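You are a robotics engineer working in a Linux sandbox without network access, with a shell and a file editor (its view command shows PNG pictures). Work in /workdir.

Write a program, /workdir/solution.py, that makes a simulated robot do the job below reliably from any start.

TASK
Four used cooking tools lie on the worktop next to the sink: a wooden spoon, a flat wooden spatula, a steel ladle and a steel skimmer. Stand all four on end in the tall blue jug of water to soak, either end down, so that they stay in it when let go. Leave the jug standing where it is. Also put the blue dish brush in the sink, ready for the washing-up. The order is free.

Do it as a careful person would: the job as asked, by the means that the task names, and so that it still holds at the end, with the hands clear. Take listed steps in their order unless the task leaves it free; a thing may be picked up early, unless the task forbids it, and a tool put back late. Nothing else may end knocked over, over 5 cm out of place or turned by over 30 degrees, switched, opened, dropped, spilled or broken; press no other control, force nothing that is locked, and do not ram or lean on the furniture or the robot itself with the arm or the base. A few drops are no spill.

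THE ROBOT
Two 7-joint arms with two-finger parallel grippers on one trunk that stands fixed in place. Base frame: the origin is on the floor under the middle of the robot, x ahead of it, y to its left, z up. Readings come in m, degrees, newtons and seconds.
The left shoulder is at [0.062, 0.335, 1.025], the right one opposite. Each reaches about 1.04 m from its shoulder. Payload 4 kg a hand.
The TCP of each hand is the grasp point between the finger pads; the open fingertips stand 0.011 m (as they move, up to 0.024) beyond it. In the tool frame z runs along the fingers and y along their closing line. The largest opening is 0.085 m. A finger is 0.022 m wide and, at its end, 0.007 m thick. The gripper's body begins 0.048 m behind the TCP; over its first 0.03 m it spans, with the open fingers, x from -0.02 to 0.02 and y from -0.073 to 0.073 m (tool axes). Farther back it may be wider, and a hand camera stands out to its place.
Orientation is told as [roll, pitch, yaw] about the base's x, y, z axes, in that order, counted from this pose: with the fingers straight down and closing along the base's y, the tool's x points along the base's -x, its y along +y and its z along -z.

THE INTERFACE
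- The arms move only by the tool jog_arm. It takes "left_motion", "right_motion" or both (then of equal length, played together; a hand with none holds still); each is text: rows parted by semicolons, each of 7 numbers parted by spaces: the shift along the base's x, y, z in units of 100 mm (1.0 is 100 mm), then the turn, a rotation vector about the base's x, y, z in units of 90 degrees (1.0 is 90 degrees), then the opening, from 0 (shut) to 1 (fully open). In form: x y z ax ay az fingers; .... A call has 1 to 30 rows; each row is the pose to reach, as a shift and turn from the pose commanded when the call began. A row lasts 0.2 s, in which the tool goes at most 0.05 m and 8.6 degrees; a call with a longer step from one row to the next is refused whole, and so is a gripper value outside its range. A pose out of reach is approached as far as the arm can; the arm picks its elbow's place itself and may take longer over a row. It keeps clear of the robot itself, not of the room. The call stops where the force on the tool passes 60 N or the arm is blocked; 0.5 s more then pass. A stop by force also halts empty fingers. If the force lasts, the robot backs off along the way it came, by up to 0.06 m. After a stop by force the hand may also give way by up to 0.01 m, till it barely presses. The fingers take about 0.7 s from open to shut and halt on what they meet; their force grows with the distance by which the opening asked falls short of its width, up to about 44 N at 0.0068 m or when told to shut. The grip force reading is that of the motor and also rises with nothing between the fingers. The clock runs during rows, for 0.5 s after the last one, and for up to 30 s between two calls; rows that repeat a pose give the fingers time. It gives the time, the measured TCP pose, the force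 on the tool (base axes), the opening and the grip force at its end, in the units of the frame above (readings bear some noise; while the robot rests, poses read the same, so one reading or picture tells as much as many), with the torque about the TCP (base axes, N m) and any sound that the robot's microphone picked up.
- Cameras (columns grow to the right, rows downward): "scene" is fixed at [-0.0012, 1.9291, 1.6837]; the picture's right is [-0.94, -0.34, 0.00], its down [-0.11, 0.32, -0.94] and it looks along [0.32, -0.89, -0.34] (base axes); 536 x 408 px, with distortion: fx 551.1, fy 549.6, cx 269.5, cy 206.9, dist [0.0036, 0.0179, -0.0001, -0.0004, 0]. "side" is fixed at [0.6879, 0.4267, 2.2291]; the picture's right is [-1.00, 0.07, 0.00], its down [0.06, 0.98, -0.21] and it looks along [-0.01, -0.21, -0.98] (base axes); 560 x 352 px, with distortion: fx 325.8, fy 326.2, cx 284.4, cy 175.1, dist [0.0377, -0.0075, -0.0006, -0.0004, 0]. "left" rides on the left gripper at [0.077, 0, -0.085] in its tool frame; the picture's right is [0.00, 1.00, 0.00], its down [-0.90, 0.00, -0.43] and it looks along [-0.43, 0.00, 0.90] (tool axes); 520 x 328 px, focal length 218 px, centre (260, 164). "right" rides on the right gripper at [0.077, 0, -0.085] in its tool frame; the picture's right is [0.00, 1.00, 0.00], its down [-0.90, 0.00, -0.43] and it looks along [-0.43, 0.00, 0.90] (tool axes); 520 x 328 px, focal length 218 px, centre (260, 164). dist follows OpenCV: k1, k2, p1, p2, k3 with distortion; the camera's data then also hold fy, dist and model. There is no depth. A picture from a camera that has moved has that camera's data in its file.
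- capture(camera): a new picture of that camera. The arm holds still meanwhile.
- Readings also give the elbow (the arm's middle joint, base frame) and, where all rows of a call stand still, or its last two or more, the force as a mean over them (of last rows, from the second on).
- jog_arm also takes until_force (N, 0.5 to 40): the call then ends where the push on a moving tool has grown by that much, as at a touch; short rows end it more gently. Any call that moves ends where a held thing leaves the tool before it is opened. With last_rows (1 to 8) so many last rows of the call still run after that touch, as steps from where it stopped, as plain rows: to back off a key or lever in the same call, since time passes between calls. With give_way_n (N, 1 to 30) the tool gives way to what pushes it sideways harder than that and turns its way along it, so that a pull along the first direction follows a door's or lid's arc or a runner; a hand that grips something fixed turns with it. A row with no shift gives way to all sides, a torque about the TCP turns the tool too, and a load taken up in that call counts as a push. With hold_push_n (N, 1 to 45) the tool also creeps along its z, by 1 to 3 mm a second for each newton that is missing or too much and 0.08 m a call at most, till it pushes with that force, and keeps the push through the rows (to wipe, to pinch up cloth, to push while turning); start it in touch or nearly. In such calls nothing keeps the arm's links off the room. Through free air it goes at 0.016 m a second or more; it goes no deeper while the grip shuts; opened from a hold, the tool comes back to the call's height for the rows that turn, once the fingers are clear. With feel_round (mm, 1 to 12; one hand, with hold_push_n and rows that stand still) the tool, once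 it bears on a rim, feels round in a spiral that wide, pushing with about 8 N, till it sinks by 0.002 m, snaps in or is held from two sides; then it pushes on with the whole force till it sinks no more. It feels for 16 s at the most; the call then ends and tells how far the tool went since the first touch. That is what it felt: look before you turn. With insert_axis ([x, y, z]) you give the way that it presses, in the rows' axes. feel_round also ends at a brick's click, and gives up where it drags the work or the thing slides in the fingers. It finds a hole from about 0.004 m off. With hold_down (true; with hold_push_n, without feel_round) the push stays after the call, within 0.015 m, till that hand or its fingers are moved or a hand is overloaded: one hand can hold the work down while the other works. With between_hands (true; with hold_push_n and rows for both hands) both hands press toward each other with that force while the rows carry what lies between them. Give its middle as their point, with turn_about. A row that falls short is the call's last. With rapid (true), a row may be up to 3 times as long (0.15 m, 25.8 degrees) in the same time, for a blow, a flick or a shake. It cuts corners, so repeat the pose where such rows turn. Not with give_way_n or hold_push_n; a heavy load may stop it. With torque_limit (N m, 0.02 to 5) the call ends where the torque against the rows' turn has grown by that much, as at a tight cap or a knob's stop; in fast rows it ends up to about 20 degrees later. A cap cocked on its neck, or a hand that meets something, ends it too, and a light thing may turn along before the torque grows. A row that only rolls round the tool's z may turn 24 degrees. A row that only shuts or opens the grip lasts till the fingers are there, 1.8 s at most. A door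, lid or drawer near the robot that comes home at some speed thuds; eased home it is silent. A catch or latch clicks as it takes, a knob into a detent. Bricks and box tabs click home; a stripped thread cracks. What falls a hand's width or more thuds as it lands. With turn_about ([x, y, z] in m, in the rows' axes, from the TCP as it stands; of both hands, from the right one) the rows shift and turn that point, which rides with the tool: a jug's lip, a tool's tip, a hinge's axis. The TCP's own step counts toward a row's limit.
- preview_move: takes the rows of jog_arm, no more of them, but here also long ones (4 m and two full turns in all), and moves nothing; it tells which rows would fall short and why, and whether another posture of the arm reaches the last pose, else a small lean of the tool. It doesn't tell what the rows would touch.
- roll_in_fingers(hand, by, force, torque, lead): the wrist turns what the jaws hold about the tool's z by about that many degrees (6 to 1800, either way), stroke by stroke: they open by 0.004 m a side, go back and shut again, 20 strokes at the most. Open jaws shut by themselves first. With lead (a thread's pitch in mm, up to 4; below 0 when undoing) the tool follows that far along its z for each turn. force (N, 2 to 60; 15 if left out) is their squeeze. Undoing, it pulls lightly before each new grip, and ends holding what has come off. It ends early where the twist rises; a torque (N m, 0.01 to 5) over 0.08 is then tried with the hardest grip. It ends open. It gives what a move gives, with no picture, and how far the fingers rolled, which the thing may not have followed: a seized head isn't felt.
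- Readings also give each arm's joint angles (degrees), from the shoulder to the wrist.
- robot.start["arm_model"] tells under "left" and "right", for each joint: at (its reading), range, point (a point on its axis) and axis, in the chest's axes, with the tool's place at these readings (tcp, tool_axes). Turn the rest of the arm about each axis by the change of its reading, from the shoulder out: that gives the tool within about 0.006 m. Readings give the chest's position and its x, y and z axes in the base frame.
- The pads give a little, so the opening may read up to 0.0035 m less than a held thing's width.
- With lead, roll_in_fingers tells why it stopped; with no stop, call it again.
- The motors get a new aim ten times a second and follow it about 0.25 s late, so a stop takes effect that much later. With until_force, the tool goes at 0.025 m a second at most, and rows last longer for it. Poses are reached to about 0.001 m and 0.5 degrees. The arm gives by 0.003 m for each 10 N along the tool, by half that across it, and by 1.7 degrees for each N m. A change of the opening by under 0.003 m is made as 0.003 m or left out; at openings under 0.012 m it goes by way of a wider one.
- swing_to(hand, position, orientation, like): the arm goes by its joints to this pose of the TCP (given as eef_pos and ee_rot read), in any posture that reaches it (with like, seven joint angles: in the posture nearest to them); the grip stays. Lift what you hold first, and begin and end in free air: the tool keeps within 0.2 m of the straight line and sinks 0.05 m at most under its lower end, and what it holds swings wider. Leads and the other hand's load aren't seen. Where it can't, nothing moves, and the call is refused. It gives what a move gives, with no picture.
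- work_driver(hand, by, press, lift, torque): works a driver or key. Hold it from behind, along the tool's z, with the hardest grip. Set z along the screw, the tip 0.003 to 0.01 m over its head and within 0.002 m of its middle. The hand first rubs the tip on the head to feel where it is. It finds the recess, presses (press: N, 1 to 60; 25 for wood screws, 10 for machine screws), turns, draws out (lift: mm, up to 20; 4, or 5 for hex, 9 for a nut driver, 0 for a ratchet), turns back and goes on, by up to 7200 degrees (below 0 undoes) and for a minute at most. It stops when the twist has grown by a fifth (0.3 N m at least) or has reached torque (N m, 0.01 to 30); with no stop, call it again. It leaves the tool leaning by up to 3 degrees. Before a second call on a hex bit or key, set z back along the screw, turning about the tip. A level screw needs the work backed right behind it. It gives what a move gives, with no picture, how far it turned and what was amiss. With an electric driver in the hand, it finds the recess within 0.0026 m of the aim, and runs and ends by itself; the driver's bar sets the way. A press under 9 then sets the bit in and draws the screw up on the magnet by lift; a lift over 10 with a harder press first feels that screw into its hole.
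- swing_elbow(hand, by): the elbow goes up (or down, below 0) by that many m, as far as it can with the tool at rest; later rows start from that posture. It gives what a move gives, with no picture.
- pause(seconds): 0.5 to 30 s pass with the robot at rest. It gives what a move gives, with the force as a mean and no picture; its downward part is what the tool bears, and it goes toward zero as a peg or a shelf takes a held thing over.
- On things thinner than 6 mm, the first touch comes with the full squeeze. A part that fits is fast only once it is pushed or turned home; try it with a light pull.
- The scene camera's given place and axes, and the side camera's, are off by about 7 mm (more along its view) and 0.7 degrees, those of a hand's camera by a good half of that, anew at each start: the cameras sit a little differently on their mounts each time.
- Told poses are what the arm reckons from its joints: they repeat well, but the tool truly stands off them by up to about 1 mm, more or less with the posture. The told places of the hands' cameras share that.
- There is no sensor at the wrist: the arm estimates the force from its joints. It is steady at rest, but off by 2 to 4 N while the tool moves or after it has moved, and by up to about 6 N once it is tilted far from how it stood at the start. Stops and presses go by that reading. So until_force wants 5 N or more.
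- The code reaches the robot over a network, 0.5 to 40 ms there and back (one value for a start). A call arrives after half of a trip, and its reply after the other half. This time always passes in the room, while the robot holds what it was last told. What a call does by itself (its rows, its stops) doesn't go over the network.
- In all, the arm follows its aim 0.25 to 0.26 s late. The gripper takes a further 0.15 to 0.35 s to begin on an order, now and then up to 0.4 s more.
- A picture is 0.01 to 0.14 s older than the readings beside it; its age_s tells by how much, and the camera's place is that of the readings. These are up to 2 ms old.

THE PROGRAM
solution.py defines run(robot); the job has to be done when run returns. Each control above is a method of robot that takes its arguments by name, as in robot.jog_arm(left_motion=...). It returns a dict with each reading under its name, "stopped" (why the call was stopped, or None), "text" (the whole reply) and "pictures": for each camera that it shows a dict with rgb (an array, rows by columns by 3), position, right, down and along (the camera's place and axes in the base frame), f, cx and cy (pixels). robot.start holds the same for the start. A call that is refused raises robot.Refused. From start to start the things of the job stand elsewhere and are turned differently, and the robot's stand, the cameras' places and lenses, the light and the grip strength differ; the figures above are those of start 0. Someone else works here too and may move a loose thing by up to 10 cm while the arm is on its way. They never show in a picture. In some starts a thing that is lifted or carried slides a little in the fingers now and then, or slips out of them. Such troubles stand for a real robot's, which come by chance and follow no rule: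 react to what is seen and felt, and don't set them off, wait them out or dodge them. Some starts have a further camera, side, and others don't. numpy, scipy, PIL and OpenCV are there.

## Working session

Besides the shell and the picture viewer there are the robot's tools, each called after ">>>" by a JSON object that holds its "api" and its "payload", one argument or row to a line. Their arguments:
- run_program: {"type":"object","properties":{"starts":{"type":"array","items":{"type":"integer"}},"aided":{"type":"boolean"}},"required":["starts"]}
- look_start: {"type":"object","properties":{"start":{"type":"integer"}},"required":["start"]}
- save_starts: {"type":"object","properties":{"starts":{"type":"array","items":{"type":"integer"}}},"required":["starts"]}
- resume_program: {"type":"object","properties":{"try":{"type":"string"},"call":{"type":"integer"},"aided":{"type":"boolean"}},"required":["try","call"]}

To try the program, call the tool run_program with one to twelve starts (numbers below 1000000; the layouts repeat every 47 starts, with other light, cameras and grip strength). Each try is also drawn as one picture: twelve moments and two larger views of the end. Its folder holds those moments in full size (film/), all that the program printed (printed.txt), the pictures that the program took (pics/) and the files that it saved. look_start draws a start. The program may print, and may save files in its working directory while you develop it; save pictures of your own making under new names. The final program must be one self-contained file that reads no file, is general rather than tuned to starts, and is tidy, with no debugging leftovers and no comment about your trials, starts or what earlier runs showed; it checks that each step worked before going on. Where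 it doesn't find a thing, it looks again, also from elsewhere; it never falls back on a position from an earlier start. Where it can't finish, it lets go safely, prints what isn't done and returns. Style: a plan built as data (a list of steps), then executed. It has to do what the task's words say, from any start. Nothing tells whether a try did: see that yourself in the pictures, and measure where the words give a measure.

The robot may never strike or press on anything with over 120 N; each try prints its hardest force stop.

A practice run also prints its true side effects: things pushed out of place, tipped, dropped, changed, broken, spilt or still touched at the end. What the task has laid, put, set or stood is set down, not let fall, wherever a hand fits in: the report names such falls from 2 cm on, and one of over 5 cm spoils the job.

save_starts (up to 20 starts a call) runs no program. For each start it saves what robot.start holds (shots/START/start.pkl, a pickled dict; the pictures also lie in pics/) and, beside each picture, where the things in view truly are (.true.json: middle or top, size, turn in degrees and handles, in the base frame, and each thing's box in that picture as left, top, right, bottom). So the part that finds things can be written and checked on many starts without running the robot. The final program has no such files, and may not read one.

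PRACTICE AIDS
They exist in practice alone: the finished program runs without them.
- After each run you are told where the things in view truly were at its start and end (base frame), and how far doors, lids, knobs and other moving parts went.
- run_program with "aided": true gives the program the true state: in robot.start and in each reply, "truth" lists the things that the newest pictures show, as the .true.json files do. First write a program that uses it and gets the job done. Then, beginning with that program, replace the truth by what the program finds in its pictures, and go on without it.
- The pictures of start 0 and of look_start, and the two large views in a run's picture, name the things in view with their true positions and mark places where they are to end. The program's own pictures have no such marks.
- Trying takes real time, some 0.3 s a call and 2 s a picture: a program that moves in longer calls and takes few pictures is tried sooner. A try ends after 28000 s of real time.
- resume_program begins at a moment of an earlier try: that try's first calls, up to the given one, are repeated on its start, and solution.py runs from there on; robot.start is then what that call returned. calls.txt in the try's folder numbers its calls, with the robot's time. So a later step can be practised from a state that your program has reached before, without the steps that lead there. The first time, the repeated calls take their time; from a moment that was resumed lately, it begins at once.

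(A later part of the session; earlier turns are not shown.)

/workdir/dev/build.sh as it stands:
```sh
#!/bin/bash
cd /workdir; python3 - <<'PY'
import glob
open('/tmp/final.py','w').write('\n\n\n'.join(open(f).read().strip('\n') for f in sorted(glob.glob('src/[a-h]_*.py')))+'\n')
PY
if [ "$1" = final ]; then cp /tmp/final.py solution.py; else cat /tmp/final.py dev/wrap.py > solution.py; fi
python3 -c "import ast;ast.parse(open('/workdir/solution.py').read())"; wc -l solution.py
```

>>> {"api": "run_program", "payload": {
  "starts": [167,147,65,60,145,61,68,66,70,168,157,52],
  "aided": true
}}

```text
start 167: the program ran to its end; ended at 527 s after 219 calls; force stops 0; side effects: none; picture: runs/048_start167/film.png
truly, at the start (base frame, m): wooden spoon middle [0.667, 0.078, 0.904], turned 0.0 degrees; enamel jug middle [0.977, -0.334, 0.995], turned -30.0 degrees; wooden spatula middle [0.557, 0.023, 0.904], turned 0.0 degrees; ladle middle [0.675, -0.299, 0.913], turned 158.0 degrees; skimmer middle [0.577, -0.258, 0.902], turned 0.0 degrees; dish brush middle [0.946, -0.085, 0.92], turned -80.0 degrees; sink bowl inside top [0.767, 0.49, 0.73], turned -90.0 degrees
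truly, at the end (base frame, m): wooden spoon middle [0.97, -0.336, 1.051], turned -69.0 degrees; enamel jug middle [0.977, -0.334, 0.995], turned -30.0 degrees; wooden spatula middle [0.983, -0.319, 1.054], turned -92.0 degrees; ladle middle [0.959, -0.297, 1.051], turned -7.0 degrees; skimmer middle [0.964, -0.305, 1.066], turned -39.0 degrees; dish brush middle [0.76, 0.448, 0.75], turned 27.0 degrees; sink bowl inside top [0.767, 0.49, 0.73], turned -90.0 degrees
truly, parts that move: tap lever turns from 0 (shut) to 40 (open) degrees: -0 at the start, -0 to -0 on the way, -0 at the end; tap spout turns from 0 (shut) to 60 (open) degrees: 0 at the start, 0 to 0 on the way, 0 at the end
calls 219 pics 48 t 527.1 troubles: {'dish brush is not where it was': 1}

start 147: the program ran to its end; ended at 440 s after 186 calls; force stops 0; side effects: none; picture: runs/048_start147/film.png
truly, at the start (base frame, m): wooden spoon middle [0.667, 0.028, 0.904], turned 0.0 degrees; enamel jug middle [0.904, -0.367, 0.995], turned 8.0 degrees; wooden spatula middle [0.557, -0.027, 0.904], turned 0.0 degrees; ladle middle [0.675, -0.349, 0.913], turned 158.0 degrees; skimmer middle [0.577, -0.308, 0.902], turned 0.0 degrees; dish brush middle [0.913, -0.075, 0.92], turned 14.0 degrees; sink bowl inside top [0.767, 0.44, 0.73], turned -90.0 degrees
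truly, at the end (base frame, m): wooden spoon middle [0.894, -0.38, 1.053], turned -69.0 degrees; enamel jug middle [0.904, -0.367, 0.995], turned 8.0 degrees; wooden spatula middle [0.906, -0.368, 1.053], turned -97.0 degrees; ladle middle [0.895, -0.349, 1.053], turned -54.0 degrees; skimmer middle [0.875, -0.344, 1.062], turned -25.0 degrees; dish brush middle [0.731, 0.444, 0.75], turned 65.0 degrees; sink bowl inside top [0.767, 0.44, 0.73], turned -90.0 degrees
truly, parts that move: tap lever turns from 0 (shut) to 40 (open) degrees: -0 at the start, -0 to -0 on the way, -0 at the end; tap spout turns from 0 (shut) to 60 (open) degrees: 0 at the start, 0 to 0 on the way, 0 at the end; sink unit cupboard door turns from 0 (shut) to 94 (open) degrees: 0 at the start, 0 to 0 on the way, 0 at the end
calls 186 pics 42 t 439.6 troubles: {}

start 65: the program ran to its end; ended at 484 s after 209 calls; force stops 0; side effects: none; picture: runs/048_start65/film.png
truly, at the start (base frame, m): wooden spoon middle [0.667, 0.028, 0.904], turned 0.0 degrees; enamel jug middle [0.909, -0.344, 0.995], turned 132.0 degrees; wooden spatula middle [0.557, -0.027, 0.904], turned 0.0 degrees; ladle middle [0.675, -0.349, 0.913], turned 158.0 degrees; skimmer middle [0.577, -0.308, 0.902], turned 0.0 degrees; dish brush middle [0.925, -0.06, 0.92], turned -6.0 degrees; sink bowl inside top [0.767, 0.44, 0.73], turned -90.0 degrees; tap spout middle [0.924, 0.44, 1.172], turned to 0.0 degrees (shut 0.0, open 60.0)
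truly, at the end (base frame, m): wooden spoon middle [0.929, -0.351, 1.051], turned -20.0 degrees; enamel jug middle [0.909, -0.344, 0.995], turned 132.0 degrees; wooden spatula middle [0.952, -0.359, 1.054], turned 79.0 degrees; ladle middle [0.94, -0.339, 1.052], turned -49.0 degrees; skimmer middle [0.909, -0.341, 1.061], turned 14.0 degrees; dish brush middle [0.761, 0.439, 0.75], turned 83.0 degrees; sink bowl inside top [0.767, 0.44, 0.73], turned -90.0 degrees
truly, parts that move: tap spout turns from 0 (shut) to 60 (open) degrees: 0 at the start, 0 to 0 on the way, 0 at the end; tap lever turns from 0 (shut) to 40 (open) degrees: -0 at the start, -0 to -0 on the way, -0 at the end; sink unit cupboard door turns from 0 (shut) to 94 (open) degrees: 0 at the start, 0 to 0 on the way, 0 at the end
calls 209 pics 49 t 483.8 troubles: {'spatula slipped out of fingers': 1}

start 60: the program ran to its end; ended at 378 s after 171 calls; force stops 0; side effects: none; picture: runs/048_start60/film.png
truly, at the start (base frame, m): wooden spoon middle [0.667, 0.028, 0.904], turned 0.0 degrees; enamel jug middle [0.86, -0.445, 0.995], turned -70.0 degrees; wooden spatula middle [0.557, -0.027, 0.904], turned 0.0 degrees; ladle middle [0.675, -0.349, 0.913], turned 158.0 degrees; skimmer middle [0.577, -0.308, 0.902], turned 0.0 degrees; dish brush middle [0.786, 0.013, 0.92], turned -78.0 degrees; sink bowl inside top [0.767, 0.44, 0.73], turned -90.0 degrees
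truly, at the end (base frame, m): wooden spoon middle [0.851, -0.444, 1.049], turned -126.0 degrees; enamel jug middle [0.86, -0.445, 0.995], turned -70.0 degrees; wooden spatula middle [0.88, -0.43, 1.056], turned -115.0 degrees; ladle middle [0.875, -0.413, 1.051], turned -68.0 degrees; skimmer middle [0.864, -0.414, 1.067], turned -35.0 degrees; dish brush middle [0.764, 0.361, 0.75], turned 29.0 degrees; sink bowl inside top [0.767, 0.44, 0.73], turned -90.0 degrees
truly, parts that move: tap lever turns from 0 (shut) to 40 (open) degrees: -0 at the start, -0 to -0 on the way, -0 at the end; tap spout turns from 0 (shut) to 60 (open) degrees: 0 at the start, 0 to 0 on the way, 0 at the end
calls 171 pics 39 t 378.2 troubles: {}

start 145: the program ran to its end; ended at 530 s after 235 calls; force stops 0; side effects: none; picture: runs/048_start145/film.png
truly, at the start (base frame, m): wooden spoon middle [0.717, 0.028, 0.904], turned 0.0 degrees; enamel jug middle [0.988, -0.096, 0.995], turned -76.0 degrees; wooden spatula middle [0.607, -0.027, 0.904], turned 0.0 degrees; ladle middle [0.725, -0.349, 0.913], turned 158.0 degrees; skimmer middle [0.627, -0.308, 0.902], turned 0.0 degrees; dish brush middle [0.861, 0.038, 0.92], turned 87.0 degrees; sink bowl inside top [0.817, 0.44, 0.73], turned -90.0 degrees
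truly, at the end (base frame, m): wooden spoon middle [0.994, -0.064, 1.051], turned -31.0 degrees; enamel jug middle [0.988, -0.096, 0.995], turned -77.0 degrees; wooden spatula middle [1.006, -0.061, 1.053], turned -78.0 degrees; ladle middle [0.988, -0.046, 1.052], turned -27.0 degrees; skimmer middle [0.977, -0.046, 1.061], turned -23.0 degrees; dish brush middle [0.812, 0.356, 0.75], turned -177.0 degrees; sink bowl inside top [0.817, 0.44, 0.73], turned -90.0 degrees
truly, parts that move: tap lever turns from 0 (shut) to 40 (open) degrees: -0 at the start, -0 to -0 on the way, -0 at the end; tap spout turns from 0 (shut) to 60 (open) degrees: 0 at the start, 0 to 0 on the way, 0 at the end; right sink unit sink cupboard door turns from 0 (shut) to 94 (open) degrees: 0 at the start, 0 to 0 on the way, 0 at the end; sink unit cupboard door turns from 0 (shut) to 94 (open) degrees: 0 at the start, 0 to 0 on the way, 0 at the end
calls 235 pics 57 t 529.5 troubles: {'spoon slipped out of fingers': 1, 'spoon is not where it was': 1}

start 61: the program ran to its end; ended at 435 s after 192 calls; force stops 0; side effects: none; picture: runs/048_start61/film.png
truly, at the start (base frame, m): wooden spoon middle [0.717, 0.078, 0.904], turned 0.0 degrees; enamel jug middle [0.992, -0.143, 0.995], turned -29.0 degrees; wooden spatula middle [0.607, 0.023, 0.904], turned 0.0 degrees; ladle middle [0.725, -0.299, 0.913], turned 158.0 degrees; skimmer middle [0.627, -0.258, 0.902], turned 0.0 degrees; dish brush middle [0.892, 0.092, 0.92], turned 107.0 degrees; sink bowl inside top [0.817, 0.49, 0.73], turned -90.0 degrees
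truly, at the end (base frame, m): wooden spoon middle [0.977, -0.152, 1.05], turned -94.0 degrees; enamel jug middle [0.992, -0.143, 0.995], turned -28.0 degrees; wooden spatula middle [1.0, -0.134, 1.057], turned -106.0 degrees; ladle middle [0.985, -0.111, 1.051], turned -33.0 degrees; skimmer middle [0.989, -0.124, 1.067], turned -58.0 degrees; dish brush middle [0.815, 0.45, 0.75], turned -148.0 degrees; sink bowl inside top [0.817, 0.49, 0.73], turned -90.0 degrees
truly, parts that move: tap lever turns from 0 (shut) to 40 (open) degrees: -0 at the start, -0 to -0 on the way, -0 at the end; tap spout turns from 0 (shut) to 60 (open) degrees: 0 at the start, 0 to 0 on the way, 0 at the end; right sink unit sink cupboard door turns from 0 (shut) to 94 (open) degrees: 0 at the start, 0 to 0 on the way, 0 at the end; sink unit cupboard door turns from 0 (shut) to 94 (open) degrees: 0 at the start, 0 to 0 on the way, 0 at the end
calls 192 pics 43 t 435.2 troubles: {}

start 68: the program ran to its end; ended at 459 s after 200 calls; force stops 0; side effects: none; picture: runs/048_start68/film.png
truly, at the start (base frame, m): wooden spoon middle [0.717, 0.028, 0.904], turned 0.0 degrees; enamel jug middle [0.986, -0.076, 0.995], turned -4.0 degrees; wooden spatula middle [0.607, -0.027, 0.904], turned 0.0 degrees; ladle middle [0.725, -0.349, 0.913], turned 158.0 degrees; skimmer middle [0.627, -0.308, 0.902], turned 0.0 degrees; dish brush middle [0.827, 0.024, 0.92], turned -70.0 degrees; sink bowl inside top [0.817, 0.44, 0.73], turned -90.0 degrees
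truly, at the end (base frame, m): wooden spoon middle [0.977, -0.08, 1.052], turned -48.0 degrees; enamel jug middle [0.986, -0.076, 0.995], turned -4.0 degrees; wooden spatula middle [0.988, -0.069, 1.053], turned -84.0 degrees; ladle middle [0.975, -0.052, 1.052], turned -46.0 degrees; skimmer middle [0.949, -0.051, 1.063], turned -44.0 degrees; dish brush middle [0.814, 0.361, 0.75], turned -31.0 degrees; sink bowl inside top [0.817, 0.44, 0.73], turned -90.0 degrees
truly, parts that move: tap lever turns from 0 (shut) to 40 (open) degrees: -0 at the start, -0 to -0 on the way, -0 at the end; tap spout turns from 0 (shut) to 60 (open) degrees: 0 at the start, 0 to 0 on the way, 0 at the end
calls 200 pics 48 t 458.9 troubles: {}

start 66: the program ran to its end; ended at 460 s after 200 calls; force stops 0; side effects: none; picture: runs/048_start66/film.png
truly, at the start (base frame, m): wooden spoon middle [0.717, 0.078, 0.904], turned 0.0 degrees; enamel jug middle [0.956, -0.185, 0.995], turned -1.0 degrees; wooden spatula middle [0.607, 0.023, 0.904], turned 0.0 degrees; ladle middle [0.725, -0.299, 0.913], turned 158.0 degrees; skimmer middle [0.627, -0.258, 0.902], turned 0.0 degrees; dish brush middle [0.896, 0.083, 0.92], turned -81.0 degrees; sink bowl inside top [0.817, 0.49, 0.73], turned -90.0 degrees
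truly, at the end (base frame, m): wooden spoon middle [0.946, -0.188, 1.055], turned -52.0 degrees; enamel jug middle [0.956, -0.185, 0.995], turned -1.0 degrees; wooden spatula middle [0.957, -0.18, 1.054], turned -86.0 degrees; ladle middle [0.946, -0.164, 1.051], turned -45.0 degrees; skimmer middle [0.917, -0.163, 1.062], turned -7.0 degrees; dish brush middle [0.814, 0.453, 0.75], turned -66.0 degrees; sink bowl inside top [0.817, 0.49, 0.73], turned -90.0 degrees
truly, parts that move: tap lever turns from 0 (shut) to 40 (open) degrees: -0 at the start, -0 to -0 on the way, -0 at the end; tap spout turns from 0 (shut) to 60 (open) degrees: 0 at the start, 0 to 0 on the way, 0 at the end; sink unit cupboard door turns from 0 (shut) to 94 (open) degrees: 0 at the start, 0 to 0 on the way, 0 at the end
calls 200 pics 48 t 459.9 troubles: {}

start 70: the program ran to its end; ended at 573 s after 251 calls; force stops 0; side effects: none; picture: runs/048_start70/film.png
truly, at the start (base frame, m): wooden spoon middle [0.717, 0.078, 0.904], turned 0.0 degrees; enamel jug middle [0.942, -0.266, 0.995], turned 165.0 degrees; wooden spatula middle [0.607, 0.023, 0.904], turned 0.0 degrees; ladle middle [0.725, -0.299, 0.913], turned 158.0 degrees; skimmer middle [0.627, -0.258, 0.902], turned 0.0 degrees; dish brush middle [0.923, -0.032, 0.92], turned 164.0 degrees; sink bowl inside top [0.817, 0.49, 0.73], turned -90.0 degrees
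truly, at the end (base frame, m): wooden spoon middle [0.943, -0.255, 1.053], turned -64.0 degrees; enamel jug middle [0.942, -0.266, 0.995], turned 165.0 degrees; wooden spatula middle [0.992, -0.285, 1.058], turned 95.0 degrees; ladle middle [0.991, -0.272, 1.051], turned -91.0 degrees; skimmer middle [0.969, -0.297, 1.062], turned -128.0 degrees; dish brush middle [0.82, 0.488, 0.75], turned -121.0 degrees; sink bowl inside top [0.817, 0.49, 0.73], turned -90.0 degrees
truly, parts that move: tap lever turns from 0 (shut) to 40 (open) degrees: -0 at the start, -0 to -0 on the way, -0 at the end; tap spout turns from 0 (shut) to 60 (open) degrees: 0 at the start, 0 to 0 on the way, 0 at the end; sink unit cupboard door turns from 0 (shut) to 94 (open) degrees: 0 at the start, 0 to 0 on the way, 0 at the end
calls 251 pics 57 t 572.6 troubles: {'dish brush is not where it was': 1, 'spatula slipped out of fingers': 1, 'there is no way to take spatula': 1, 'spatula is not where it was': 1}

start 168: the program ran to its end; ended at 536 s after 234 calls; force stops 0; side effects: none; picture: runs/048_start168/film.png
truly, at the start (base frame, m): wooden spoon middle [0.717, 0.078, 0.904], turned 0.0 degrees; enamel jug middle [0.961, -0.134, 0.995], turned 1.0 degrees; wooden spatula middle [0.607, 0.023, 0.904], turned 0.0 degrees; ladle middle [0.725, -0.299, 0.913], turned 158.0 degrees; skimmer middle [0.627, -0.258, 0.902], turned 0.0 degrees; dish brush middle [0.977, -0.011, 0.92], turned -10.0 degrees; sink bowl inside top [0.817, 0.49, 0.73], turned -90.0 degrees
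truly, at the end (base frame, m): wooden spoon middle [0.942, -0.125, 1.052], turned -29.0 degrees; enamel jug middle [0.961, -0.134, 0.995], turned 1.0 degrees; wooden spatula middle [0.962, -0.132, 1.053], turned -96.0 degrees; ladle middle [0.948, -0.111, 1.052], turned -36.0 degrees; skimmer middle [0.931, -0.109, 1.061], turned -22.0 degrees; dish brush middle [0.781, 0.496, 0.75], turned 63.0 degrees; sink bowl inside top [0.817, 0.49, 0.73], turned -90.0 degrees
truly, parts that move: tap lever turns from 0 (shut) to 40 (open) degrees: -0 at the start, -0 to -0 on the way, -0 at the end; tap spout turns from 0 (shut) to 60 (open) degrees: 0 at the start, 0 to 0 on the way, 0 at the end; sink unit cupboard door turns from 0 (shut) to 94 (open) degrees: 0 at the start, 0 to 0 on the way, 0 at the end
calls 234 pics 54 t 535.9 troubles: {'dish brush slipped out of fingers': 1, 'lay spoon slipped out of fingers': 1, 'spoon slipped out of fingers': 1}

start 157: the program ran to its end; ended at 438 s after 188 calls; force stops 0; side effects: none; picture: runs/048_start157/film.png
truly, at the start (base frame, m): wooden spoon middle [0.717, -0.022, 0.904], turned 0.0 degrees; enamel jug middle [0.962, -0.318, 0.995], turned -54.0 degrees; wooden spatula middle [0.607, -0.077, 0.904], turned 0.0 degrees; ladle middle [0.725, -0.399, 0.913], turned 158.0 degrees; skimmer middle [0.627, -0.358, 0.902], turned 0.0 degrees; dish brush middle [0.929, -0.058, 0.92], turned 105.0 degrees; sink bowl inside top [0.817, 0.39, 0.73], turned -90.0 degrees
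truly, at the end (base frame, m): wooden spoon middle [0.952, -0.273, 1.051], turned -82.0 degrees; enamel jug middle [0.962, -0.318, 0.995], turned -53.0 degrees; wooden spatula middle [0.974, -0.303, 1.055], turned -101.0 degrees; ladle middle [0.96, -0.319, 1.051], turned -143.0 degrees; skimmer middle [0.936, -0.32, 1.062], turned -173.0 degrees; dish brush middle [0.843, 0.351, 0.75], turned 107.0 degrees; sink bowl inside top [0.817, 0.39, 0.73], turned -90.0 degrees
truly, parts that move: tap lever turns from 0 (shut) to 40 (open) degrees: -0 at the start, -0 to -0 on the way, -0 at the end; tap spout turns from 0 (shut) to 60 (open) degrees: 0 at the start, 0 to 0 on the way, 0 at the end; sink unit cupboard door turns from 0 (shut) to 94 (open) degrees: 0 at the start, 0 to 0 on the way, 0 at the end
calls 188 pics 42 t 437.8 troubles: {}

start 52: the program ran to its end; ended at 376 s after 166 calls; force stops 0; side effects: none; picture: runs/048_start52/film.png
truly, at the start (base frame, m): wooden spoon middle [0.452, 0.491, 0.904], turned 45.0 degrees; enamel jug middle [0.798, 0.659, 0.995], turned 132.0 degrees; wooden spatula middle [0.413, 0.375, 0.904], turned 45.0 degrees; ladle middle [0.724, 0.231, 0.913], turned -157.0 degrees; skimmer middle [0.626, 0.19, 0.902], turned 45.0 degrees; dish brush middle [0.532, 0.581, 0.92], turned -38.0 degrees; sink bowl inside top [0.231, 0.853, 0.73], turned -45.0 degrees
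truly, at the end (base frame, m): wooden spoon middle [0.831, 0.659, 1.05], turned -71.0 degrees; enamel jug middle [0.799, 0.658, 0.995], turned 130.0 degrees; wooden spatula middle [0.837, 0.648, 1.052], turned -75.0 degrees; ladle middle [0.787, 0.645, 1.053], turned 67.0 degrees; skimmer middle [0.789, 0.634, 1.063], turned 32.0 degrees; dish brush middle [0.325, 0.769, 0.75], turned 60.0 degrees; sink bowl inside top [0.231, 0.853, 0.73], turned -45.0 degrees
truly, parts that move: tap lever turns from 0 (shut) to 40 (open) degrees: -0 at the start, -0 to -0 on the way, -0 at the end; tap spout turns from 0 (shut) to 60 (open) degrees: 0 at the start, 0 to 0 on the way, 0 at the end; sink unit cupboard door turns from 0 (shut) to 94 (open) degrees: 0 at the start, 0 to 0 on the way, 0 at the end
calls 166 pics 39 t 376.3 troubles: {}
```

```bash
cd /workdir && dev/build.sh final && cp solution.py /tmp/final_run049.py && awk 'length>120' solution.py | wc -l && (python3 -m pyflakes solution.py 2>&1 | head -5); grep -n "open(\|pickle\|truth\|print(" solution.py; grep -n "#" solution.py | grep -v "# --" | cut -c1-150; ls runs | grep -E "_start(4[0-6]|2[0-9][0-9])$"; ls shots | tr '\n' ' '
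```

```text
1864 solution.py
0
python3.13: No module named pyflakes
1864:        print("Not done: %s (%s)." % (words, trouble))
123:RIGHTING = {138: 100, 102: 45}    # the brush's roll on its back and on its side, and how far to turn it back to
126:BOWL = ((1.0, -0.013), (0.77, 0.005), (0.4, 0.012))    # rings of the ladle's bowl: share of its width, height
198:    BALANCE = 0.16    # the station at which it hangs level
233:        right, left = (s < 0.2) | (self.heel > 0), (s < 0.2) | (self.heel < 0)    # bristles hide one side of the head
274:FURNITURE = np.array([                                # boxes in the kitchen's frame, the sink unit first
281:    [[0.02, -0.025, 1.11], [0.27, 0.025, 1.28]],      # tap spout
282:    [[0.19, -0.11, 0.9], [0.29, 0.05, 1.15]],         # tap body and lever
283:    [[0.285, -0.765, 1.155], [WALL, -0.675, 1.25]],   # pan that hangs on the wall
284:    [[0.315, -0.735, 1.25], [WALL, -0.705, 1.45]],    # its handle
285:    [[0.28, -0.96, 1.44], [WALL, -0.25, 1.55]],       # hook rail
286:    [[0.15, -1.05, 1.6], [WALL, 0.3, 2.0]],           # shelf
287:    [[0.0, 0.25, 1.4], [WALL, 2, 2.2]],               # wall cupboard
288:    [[-0.25, 0.33, 0.9], [WALL, 2, 1.3]],             # things beyond the sink
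290:# Boxes in the base frame: what the arms keep out of until the sink is found, and the robot's own trunk.
336:        self.mount = np.eye(4)     # how the hand's camera is off its told place
563:LIFT = 0.045    # how high a thing is lifted straight off the worktop
570:    pose: np.ndarray      # the TCP as the fingers shut
571:    hold: np.ndarray      # the thing in the hand's frame
573:    floor_gap: float      # the lowest fingertip corner over the worktop
574:    way: tuple            # station, flip, pitch, roll, skew
576:    onward: tuple = ()    # TCP poses that are to follow the lift
1136:CHANCE = 0.2    # the edge strength that bare worktop shows
1218:PLAIN = {"wood": 0.33, "blue": 0.33, "grey": 0.24}    # the clearness from which a thing counts as seen
1269:    shape, pose, value = max(fits, key=lambda f: f[2] + abs(f[0].heel) / 400)    # a gleam makes a back look narrow
1391:TOUCH = 6.0      # the push, in newtons, that counts as a touch
1392:EMPTY = 0.004    # fingers that shut farther than this hold nothing
1393:OUTLOOKS = (((-5, 30), 62), ((-35, 60), 62), ((-20, 15, 45), 75))    # rounds of looks at the room: turns and tilt
1394:# Views that cover the worktop, in the kitchen's frame: x and y of the spot, yaw and tilt of the hand, distance.
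1469:        self.busy = None      # the arm that is out over the worktop
1470:        self.grasp = None     # what it holds
1471:        self.trail = []       # the poses by which it has carried that
1473:        self.doubted = []     # places that a last look has not borne out
0 1 10 11 12 13 14 15 16 17 18 19 2 20 21 22 23 24 25 26 27 28 29 3 4 5 6 7 8 9 
```

>>> {"api": "run_program", "payload": {
  "starts": [40,41,42,43,44,45,46,501,502,503]
}}

```text
start 40: the program ran to its end; ended at 529 s after 238 calls; force stops 0; side effects: none; picture: runs/049_start40/film.png
truly, at the start (base frame, m): wooden spoon middle [0.491, -0.523, 0.904], turned -45.0 degrees; enamel jug middle [0.391, -0.975, 0.995], turned -148.0 degrees; wooden spatula middle [0.375, -0.484, 0.904], turned -45.0 degrees; ladle middle [0.231, -0.795, 0.913], turned 113.0 degrees; skimmer middle [0.19, -0.697, 0.902], turned -45.0 degrees; dish brush middle [0.512, -0.764, 0.92], turned -127.0 degrees; sink bowl inside top [0.854, -0.302, 0.73], turned -135.0 degrees
truly, at the end (base frame, m): wooden spoon middle [0.392, -0.95, 1.049], turned 79.0 degrees; enamel jug middle [0.391, -0.975, 0.995], turned -148.0 degrees; wooden spatula middle [0.419, -0.992, 1.059], turned 18.0 degrees; ladle middle [0.434, -0.976, 1.051], turned -119.0 degrees; skimmer middle [0.395, -0.983, 1.062], turned -169.0 degrees; dish brush middle [0.763, -0.388, 0.75], turned 120.0 degrees; sink bowl inside top [0.854, -0.302, 0.73], turned -135.0 degrees
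truly, parts that move: tap lever turns from 0 (shut) to 40 (open) degrees: -0 at the start, -0 to -0 on the way, -0 at the end; tap spout turns from 0 (shut) to 60 (open) degrees: 0 at the start, 0 to 0 on the way, 0 at the end; right sink unit sink cupboard door turns from 0 (shut) to 94 (open) degrees: 0 at the start, 0 to 0 on the way, 0 at the end; sink unit cupboard door turns from 0 (shut) to 94 (open) degrees: 0 at the start, 0 to 0 on the way, 0 at the end

start 41: the program ran to its end; ended at 1805 s after 823 calls; force stops 0; side effects: none; picture: runs/049_start41/film.png
truly, at the start (base frame, m): wooden spoon middle [0.667, 0.128, 0.904], turned 0.0 degrees; enamel jug middle [1.019, -0.216, 0.995], turned -31.0 degrees; wooden spatula middle [0.557, 0.073, 0.904], turned 0.0 degrees; ladle middle [0.675, -0.249, 0.913], turned 158.0 degrees; skimmer middle [0.577, -0.208, 0.902], turned 0.0 degrees; dish brush middle [0.836, 0.052, 0.92], turned 167.0 degrees; sink bowl inside top [0.767, 0.54, 0.73], turned -90.0 degrees
truly, at the end (base frame, m): wooden spoon middle [0.604, -0.25, 0.904], turned -51.0 degrees; enamel jug middle [1.018, -0.22, 0.995], turned -38.0 degrees; wooden spatula middle [1.018, -0.223, 1.053], turned -124.0 degrees; ladle middle [0.981, -0.226, 1.052], turned 145.0 degrees; skimmer middle [0.979, -0.186, 1.061], turned 50.0 degrees; dish brush middle [0.761, 0.455, 0.75], turned -150.0 degrees; sink bowl inside top [0.767, 0.54, 0.73], turned -90.0 degrees
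truly, parts that move: tap lever turns from 0 (shut) to 40 (open) degrees: -0 at the start, -0 to -0 on the way, -0 at the end; tap spout turns from 0 (shut) to 60 (open) degrees: 0 at the start, 0 to 0 on the way, 0 at the end
Not done: stand the wooden spoon in the jug (the wooden spoon does not go into the jug).

start 42: the program ran to its end; ended at 382 s after 172 calls; force stops 0; side effects: none; picture: runs/049_start42/film.png
truly, at the start (base frame, m): wooden spoon middle [0.667, 0.028, 0.904], turned 0.0 degrees; enamel jug middle [0.894, -0.133, 0.995], turned -151.0 degrees; wooden spatula middle [0.557, -0.027, 0.904], turned 0.0 degrees; ladle middle [0.675, -0.349, 0.913], turned 158.0 degrees; skimmer middle [0.577, -0.308, 0.902], turned 0.0 degrees; dish brush middle [0.816, 0.072, 0.92], turned -49.0 degrees; sink bowl inside top [0.767, 0.44, 0.73], turned -90.0 degrees
truly, at the end (base frame, m): wooden spoon middle [0.917, -0.116, 1.054], turned -32.0 degrees; enamel jug middle [0.894, -0.133, 0.995], turned -151.0 degrees; wooden spatula middle [0.942, -0.118, 1.054], turned -97.0 degrees; ladle middle [0.931, -0.102, 1.052], turned -62.0 degrees; skimmer middle [0.924, -0.104, 1.064], turned -63.0 degrees; dish brush middle [0.766, 0.365, 0.75], turned 30.0 degrees; sink bowl inside top [0.767, 0.44, 0.73], turned -90.0 degrees
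truly, parts that move: tap lever turns from 0 (shut) to 40 (open) degrees: -0 at the start, -0 to -0 on the way, -0 at the end; tap spout turns from 0 (shut) to 60 (open) degrees: 0 at the start, 0 to 0 on the way, 0 at the end

start 43: the program ran to its end; ended at 602 s after 239 calls; force stops 0; side effects: none; picture: runs/049_start43/film.png
truly, at the start (base frame, m): wooden spoon middle [0.717, -0.022, 0.904], turned 0.0 degrees; enamel jug middle [0.929, -0.297, 0.995], turned 22.0 degrees; wooden spatula middle [0.607, -0.077, 0.904], turned 0.0 degrees; ladle middle [0.725, -0.399, 0.913], turned 158.0 degrees; skimmer middle [0.627, -0.358, 0.902], turned 0.0 degrees; dish brush middle [0.931, 0.005, 0.92], turned 78.0 degrees; sink bowl inside top [0.817, 0.39, 0.73], turned -90.0 degrees
truly, at the end (base frame, m): wooden spoon middle [0.91, -0.294, 1.051], turned -36.0 degrees; enamel jug middle [0.929, -0.297, 0.995], turned 22.0 degrees; wooden spatula middle [0.933, -0.308, 1.053], turned -109.0 degrees; ladle middle [0.924, -0.286, 1.052], turned -57.0 degrees; skimmer middle [0.906, -0.28, 1.062], turned -31.0 degrees; dish brush middle [0.817, 0.31, 0.75], turned 152.0 degrees; sink bowl inside top [0.817, 0.39, 0.73], turned -90.0 degrees
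truly, parts that move: tap lever turns from 0 (shut) to 40 (open) degrees: -0 at the start, -0 to -0 on the way, -0 at the end; tap spout turns from 0 (shut) to 60 (open) degrees: 0 at the start, 0 to 0 on the way, 0 at the end; right sink unit sink cupboard door turns from 0 (shut) to 94 (open) degrees: 0 at the start, 0 to 0 on the way, 0 at the end; sink unit cupboard door turns from 0 (shut) to 94 (open) degrees: 0 at the start, 0 to 0 on the way, 0 at the end

start 44: the program ran to its end; ended at 643 s after 278 calls; force stops 0; side effects: none; picture: runs/049_start44/film.png
truly, at the start (base frame, m): wooden spoon middle [0.667, 0.028, 0.904], turned 0.0 degrees; enamel jug middle [0.982, -0.235, 0.995], turned -92.0 degrees; wooden spatula middle [0.557, -0.027, 0.904], turned 0.0 degrees; ladle middle [0.675, -0.349, 0.913], turned 158.0 degrees; skimmer middle [0.577, -0.308, 0.902], turned 0.0 degrees; dish brush middle [0.962, -0.062, 0.92], turned 14.0 degrees; sink bowl inside top [0.767, 0.44, 0.73], turned -90.0 degrees
truly, at the end (base frame, m): wooden spoon middle [1.003, -0.224, 1.049], turned -102.0 degrees; enamel jug middle [0.982, -0.235, 0.995], turned -92.0 degrees; wooden spatula middle [0.981, -0.239, 1.055], turned -165.0 degrees; ladle middle [1.008, -0.202, 1.052], turned -64.0 degrees; skimmer middle [0.971, -0.234, 1.063], turned -124.0 degrees; dish brush middle [0.77, 0.447, 0.75], turned 51.0 degrees; sink bowl inside top [0.767, 0.44, 0.73], turned -90.0 degrees
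truly, parts that move: tap lever turns from 0 (shut) to 40 (open) degrees: -0 at the start, -0 to -0 on the way, -0 at the end; tap spout turns from 0 (shut) to 60 (open) degrees: 0 at the start, 0 to 0 on the way, 0 at the end

start 45: the program ran to its end; ended at 429 s after 188 calls; force stops 0; side effects: none; picture: runs/049_start45/film.png
truly, at the start (base frame, m): wooden spoon middle [0.667, 0.028, 0.904], turned 0.0 degrees; enamel jug middle [0.916, -0.322, 0.995], turned 123.0 degrees; wooden spatula middle [0.557, -0.027, 0.904], turned 0.0 degrees; ladle middle [0.675, -0.349, 0.913], turned 158.0 degrees; skimmer middle [0.577, -0.308, 0.902], turned 0.0 degrees; dish brush middle [0.836, 0.026, 0.92], turned 66.0 degrees; sink bowl inside top [0.767, 0.44, 0.73], turned -90.0 degrees
truly, at the end (base frame, m): wooden spoon middle [0.942, -0.34, 1.051], turned -103.0 degrees; enamel jug middle [0.917, -0.322, 0.995], turned 123.0 degrees; wooden spatula middle [0.959, -0.349, 1.056], turned -103.0 degrees; ladle middle [0.952, -0.328, 1.051], turned -52.0 degrees; skimmer middle [0.943, -0.364, 1.062], turned -113.0 degrees; dish brush middle [0.757, 0.45, 0.75], turned 50.0 degrees; sink bowl inside top [0.767, 0.44, 0.73], turned -90.0 degrees
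truly, parts that move: tap lever turns from 0 (shut) to 40 (open) degrees: -0 at the start, -0 to -0 on the way, -0 at the end; tap spout turns from 0 (shut) to 60 (open) degrees: 0 at the start, 0 to 0 on the way, 0 at the end; sink unit cupboard door turns from 0 (shut) to 94 (open) degrees: 0 at the start, 0 to 0 on the way, 0 at the end

start 46: the program ran to its end; ended at 393 s after 168 calls; force stops 0; side effects: none; picture: runs/049_start46/film.png
truly, at the start (base frame, m): wooden spoon middle [0.488, 0.456, 0.904], turned 45.0 degrees; enamel jug middle [0.852, 0.548, 0.995], turned -9.0 degrees; wooden spatula middle [0.449, 0.339, 0.904], turned 45.0 degrees; ladle middle [0.759, 0.196, 0.913], turned -157.0 degrees; skimmer middle [0.661, 0.155, 0.902], turned 45.0 degrees; dish brush middle [0.593, 0.595, 0.92], turned 97.0 degrees; sink bowl inside top [0.267, 0.818, 0.73], turned -45.0 degrees
truly, at the end (base frame, m): wooden spoon middle [0.838, 0.565, 1.051], turned -95.0 degrees; enamel jug middle [0.852, 0.548, 0.995], turned -9.0 degrees; wooden spatula middle [0.855, 0.556, 1.054], turned -70.0 degrees; ladle middle [0.841, 0.532, 1.051], turned -124.0 degrees; skimmer middle [0.845, 0.542, 1.065], turned -123.0 degrees; dish brush middle [0.353, 0.731, 0.75], turned 60.0 degrees; sink bowl inside top [0.267, 0.818, 0.73], turned -45.0 degrees; tap spout middle [0.378, 0.929, 1.172], turned to 0.0 degrees (shut 0.0, open 60.0)
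truly, parts that move: tap spout turns from 0 (shut) to 60 (open) degrees: 0 at the start, 0 to 0 on the way, 0 at the end; tap lever turns from 0 (shut) to 40 (open) degrees: -0 at the start, -0 to -0 on the way, -0 at the end; sink unit cupboard door turns from 0 (shut) to 94 (open) degrees: 0 at the start, 0 to 0 on the way, 0 at the end

start 501: the program ran to its end; ended at 467 s after 210 calls; force stops 0; side effects: none; picture: runs/049_start501/film.png
truly, at the start (base frame, m): wooden spoon middle [0.491, -0.452, 0.904], turned -45.0 degrees; enamel jug middle [0.595, -0.825, 0.995], turned 108.0 degrees; wooden spatula middle [0.375, -0.413, 0.904], turned -45.0 degrees; ladle middle [0.231, -0.724, 0.913], turned 113.0 degrees; skimmer middle [0.19, -0.626, 0.902], turned -45.0 degrees; dish brush middle [0.528, -0.641, 0.92], turned 51.0 degrees; sink bowl inside top [0.854, -0.231, 0.73], turned -135.0 degrees
truly, at the end (base frame, m): wooden spoon middle [0.615, -0.85, 1.051], turned -68.0 degrees; enamel jug middle [0.593, -0.829, 0.995], turned 108.0 degrees; wooden spatula middle [0.625, -0.843, 1.053], turned -74.0 degrees; ladle middle [0.606, -0.829, 1.052], turned -45.0 degrees; skimmer middle [0.629, -0.864, 1.064], turned -80.0 degrees; dish brush middle [0.758, -0.315, 0.75], turned 119.0 degrees; sink bowl inside top [0.854, -0.231, 0.73], turned -135.0 degrees
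truly, parts that move: tap lever turns from 0 (shut) to 40 (open) degrees: -0 at the start, -0 to -0 on the way, -0 at the end; tap spout turns from 0 (shut) to 60 (open) degrees: 0 at the start, 0 to 0 on the way, 0 at the end; right sink unit sink cupboard door turns from 0 (shut) to 94 (open) degrees: 0 at the start, 0 to 0 on the way, 0 at the end; sink unit cupboard door turns from 0 (shut) to 94 (open) degrees: 0 at the start, 0 to 0 on the way, 0 at the end

start 502: the program ran to its end; ended at 443 s after 201 calls; force stops 0; side effects: none; picture: runs/049_start502/film.png
truly, at the start (base frame, m): wooden spoon middle [0.667, 0.078, 0.904], turned 0.0 degrees; enamel jug middle [0.913, -0.109, 0.995], turned 132.0 degrees; wooden spatula middle [0.557, 0.023, 0.904], turned 0.0 degrees; ladle middle [0.675, -0.299, 0.913], turned 158.0 degrees; skimmer middle [0.577, -0.258, 0.902], turned 0.0 degrees; dish brush middle [0.747, 0.107, 0.92], turned -92.0 degrees; sink bowl inside top [0.767, 0.49, 0.73], turned -90.0 degrees
truly, at the end (base frame, m): wooden spoon middle [0.937, -0.117, 1.052], turned -7.0 degrees; enamel jug middle [0.914, -0.109, 0.995], turned 132.0 degrees; wooden spatula middle [0.955, -0.12, 1.053], turned -82.0 degrees; ladle middle [0.936, -0.101, 1.052], turned -24.0 degrees; skimmer middle [0.909, -0.112, 1.063], turned -1.0 degrees; dish brush middle [0.771, 0.409, 0.75], turned -31.0 degrees; sink bowl inside top [0.767, 0.49, 0.73], turned -90.0 degrees
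truly, parts that move: tap lever turns from 0 (shut) to 40 (open) degrees: -0 at the start, -0 to -0 on the way, -0 at the end; tap spout turns from 0 (shut) to 60 (open) degrees: 0 at the start, 0 to 0 on the way, 0 at the end; sink unit cupboard door turns from 0 (shut) to 94 (open) degrees: 0 at the start, 0 to 0 on the way, 0 at the end

start 503: the program ran to its end; ended at 548 s after 238 calls; force stops 0; side effects: none; picture: runs/049_start503/film.png
truly, at the start (base frame, m): wooden spoon middle [0.667, 0.078, 0.904], turned 0.0 degrees; enamel jug middle [0.903, -0.328, 0.995], turned 23.0 degrees; wooden spatula middle [0.557, 0.023, 0.904], turned 0.0 degrees; ladle middle [0.675, -0.299, 0.913], turned 158.0 degrees; skimmer middle [0.577, -0.258, 0.902], turned 0.0 degrees; dish brush middle [0.784, 0.057, 0.92], turned -83.0 degrees; sink bowl inside top [0.767, 0.49, 0.73], turned -90.0 degrees
truly, at the end (base frame, m): wooden spoon middle [0.886, -0.348, 1.055], turned -124.0 degrees; enamel jug middle [0.903, -0.328, 0.995], turned 23.0 degrees; wooden spatula middle [0.904, -0.349, 1.053], turned -104.0 degrees; ladle middle [0.882, -0.363, 1.053], turned -127.0 degrees; skimmer middle [0.891, -0.355, 1.066], turned -131.0 degrees; dish brush middle [0.767, 0.406, 0.75], turned -32.0 degrees; sink bowl inside top [0.767, 0.49, 0.73], turned -90.0 degrees
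truly, parts that move: tap lever turns from 0 (shut) to 40 (open) degrees: -0 at the start, -0 to -0 on the way, -0 at the end; tap spout turns from 0 (shut) to 60 (open) degrees: 0 at the start, 0 to 0 on the way, 0 at the end
```

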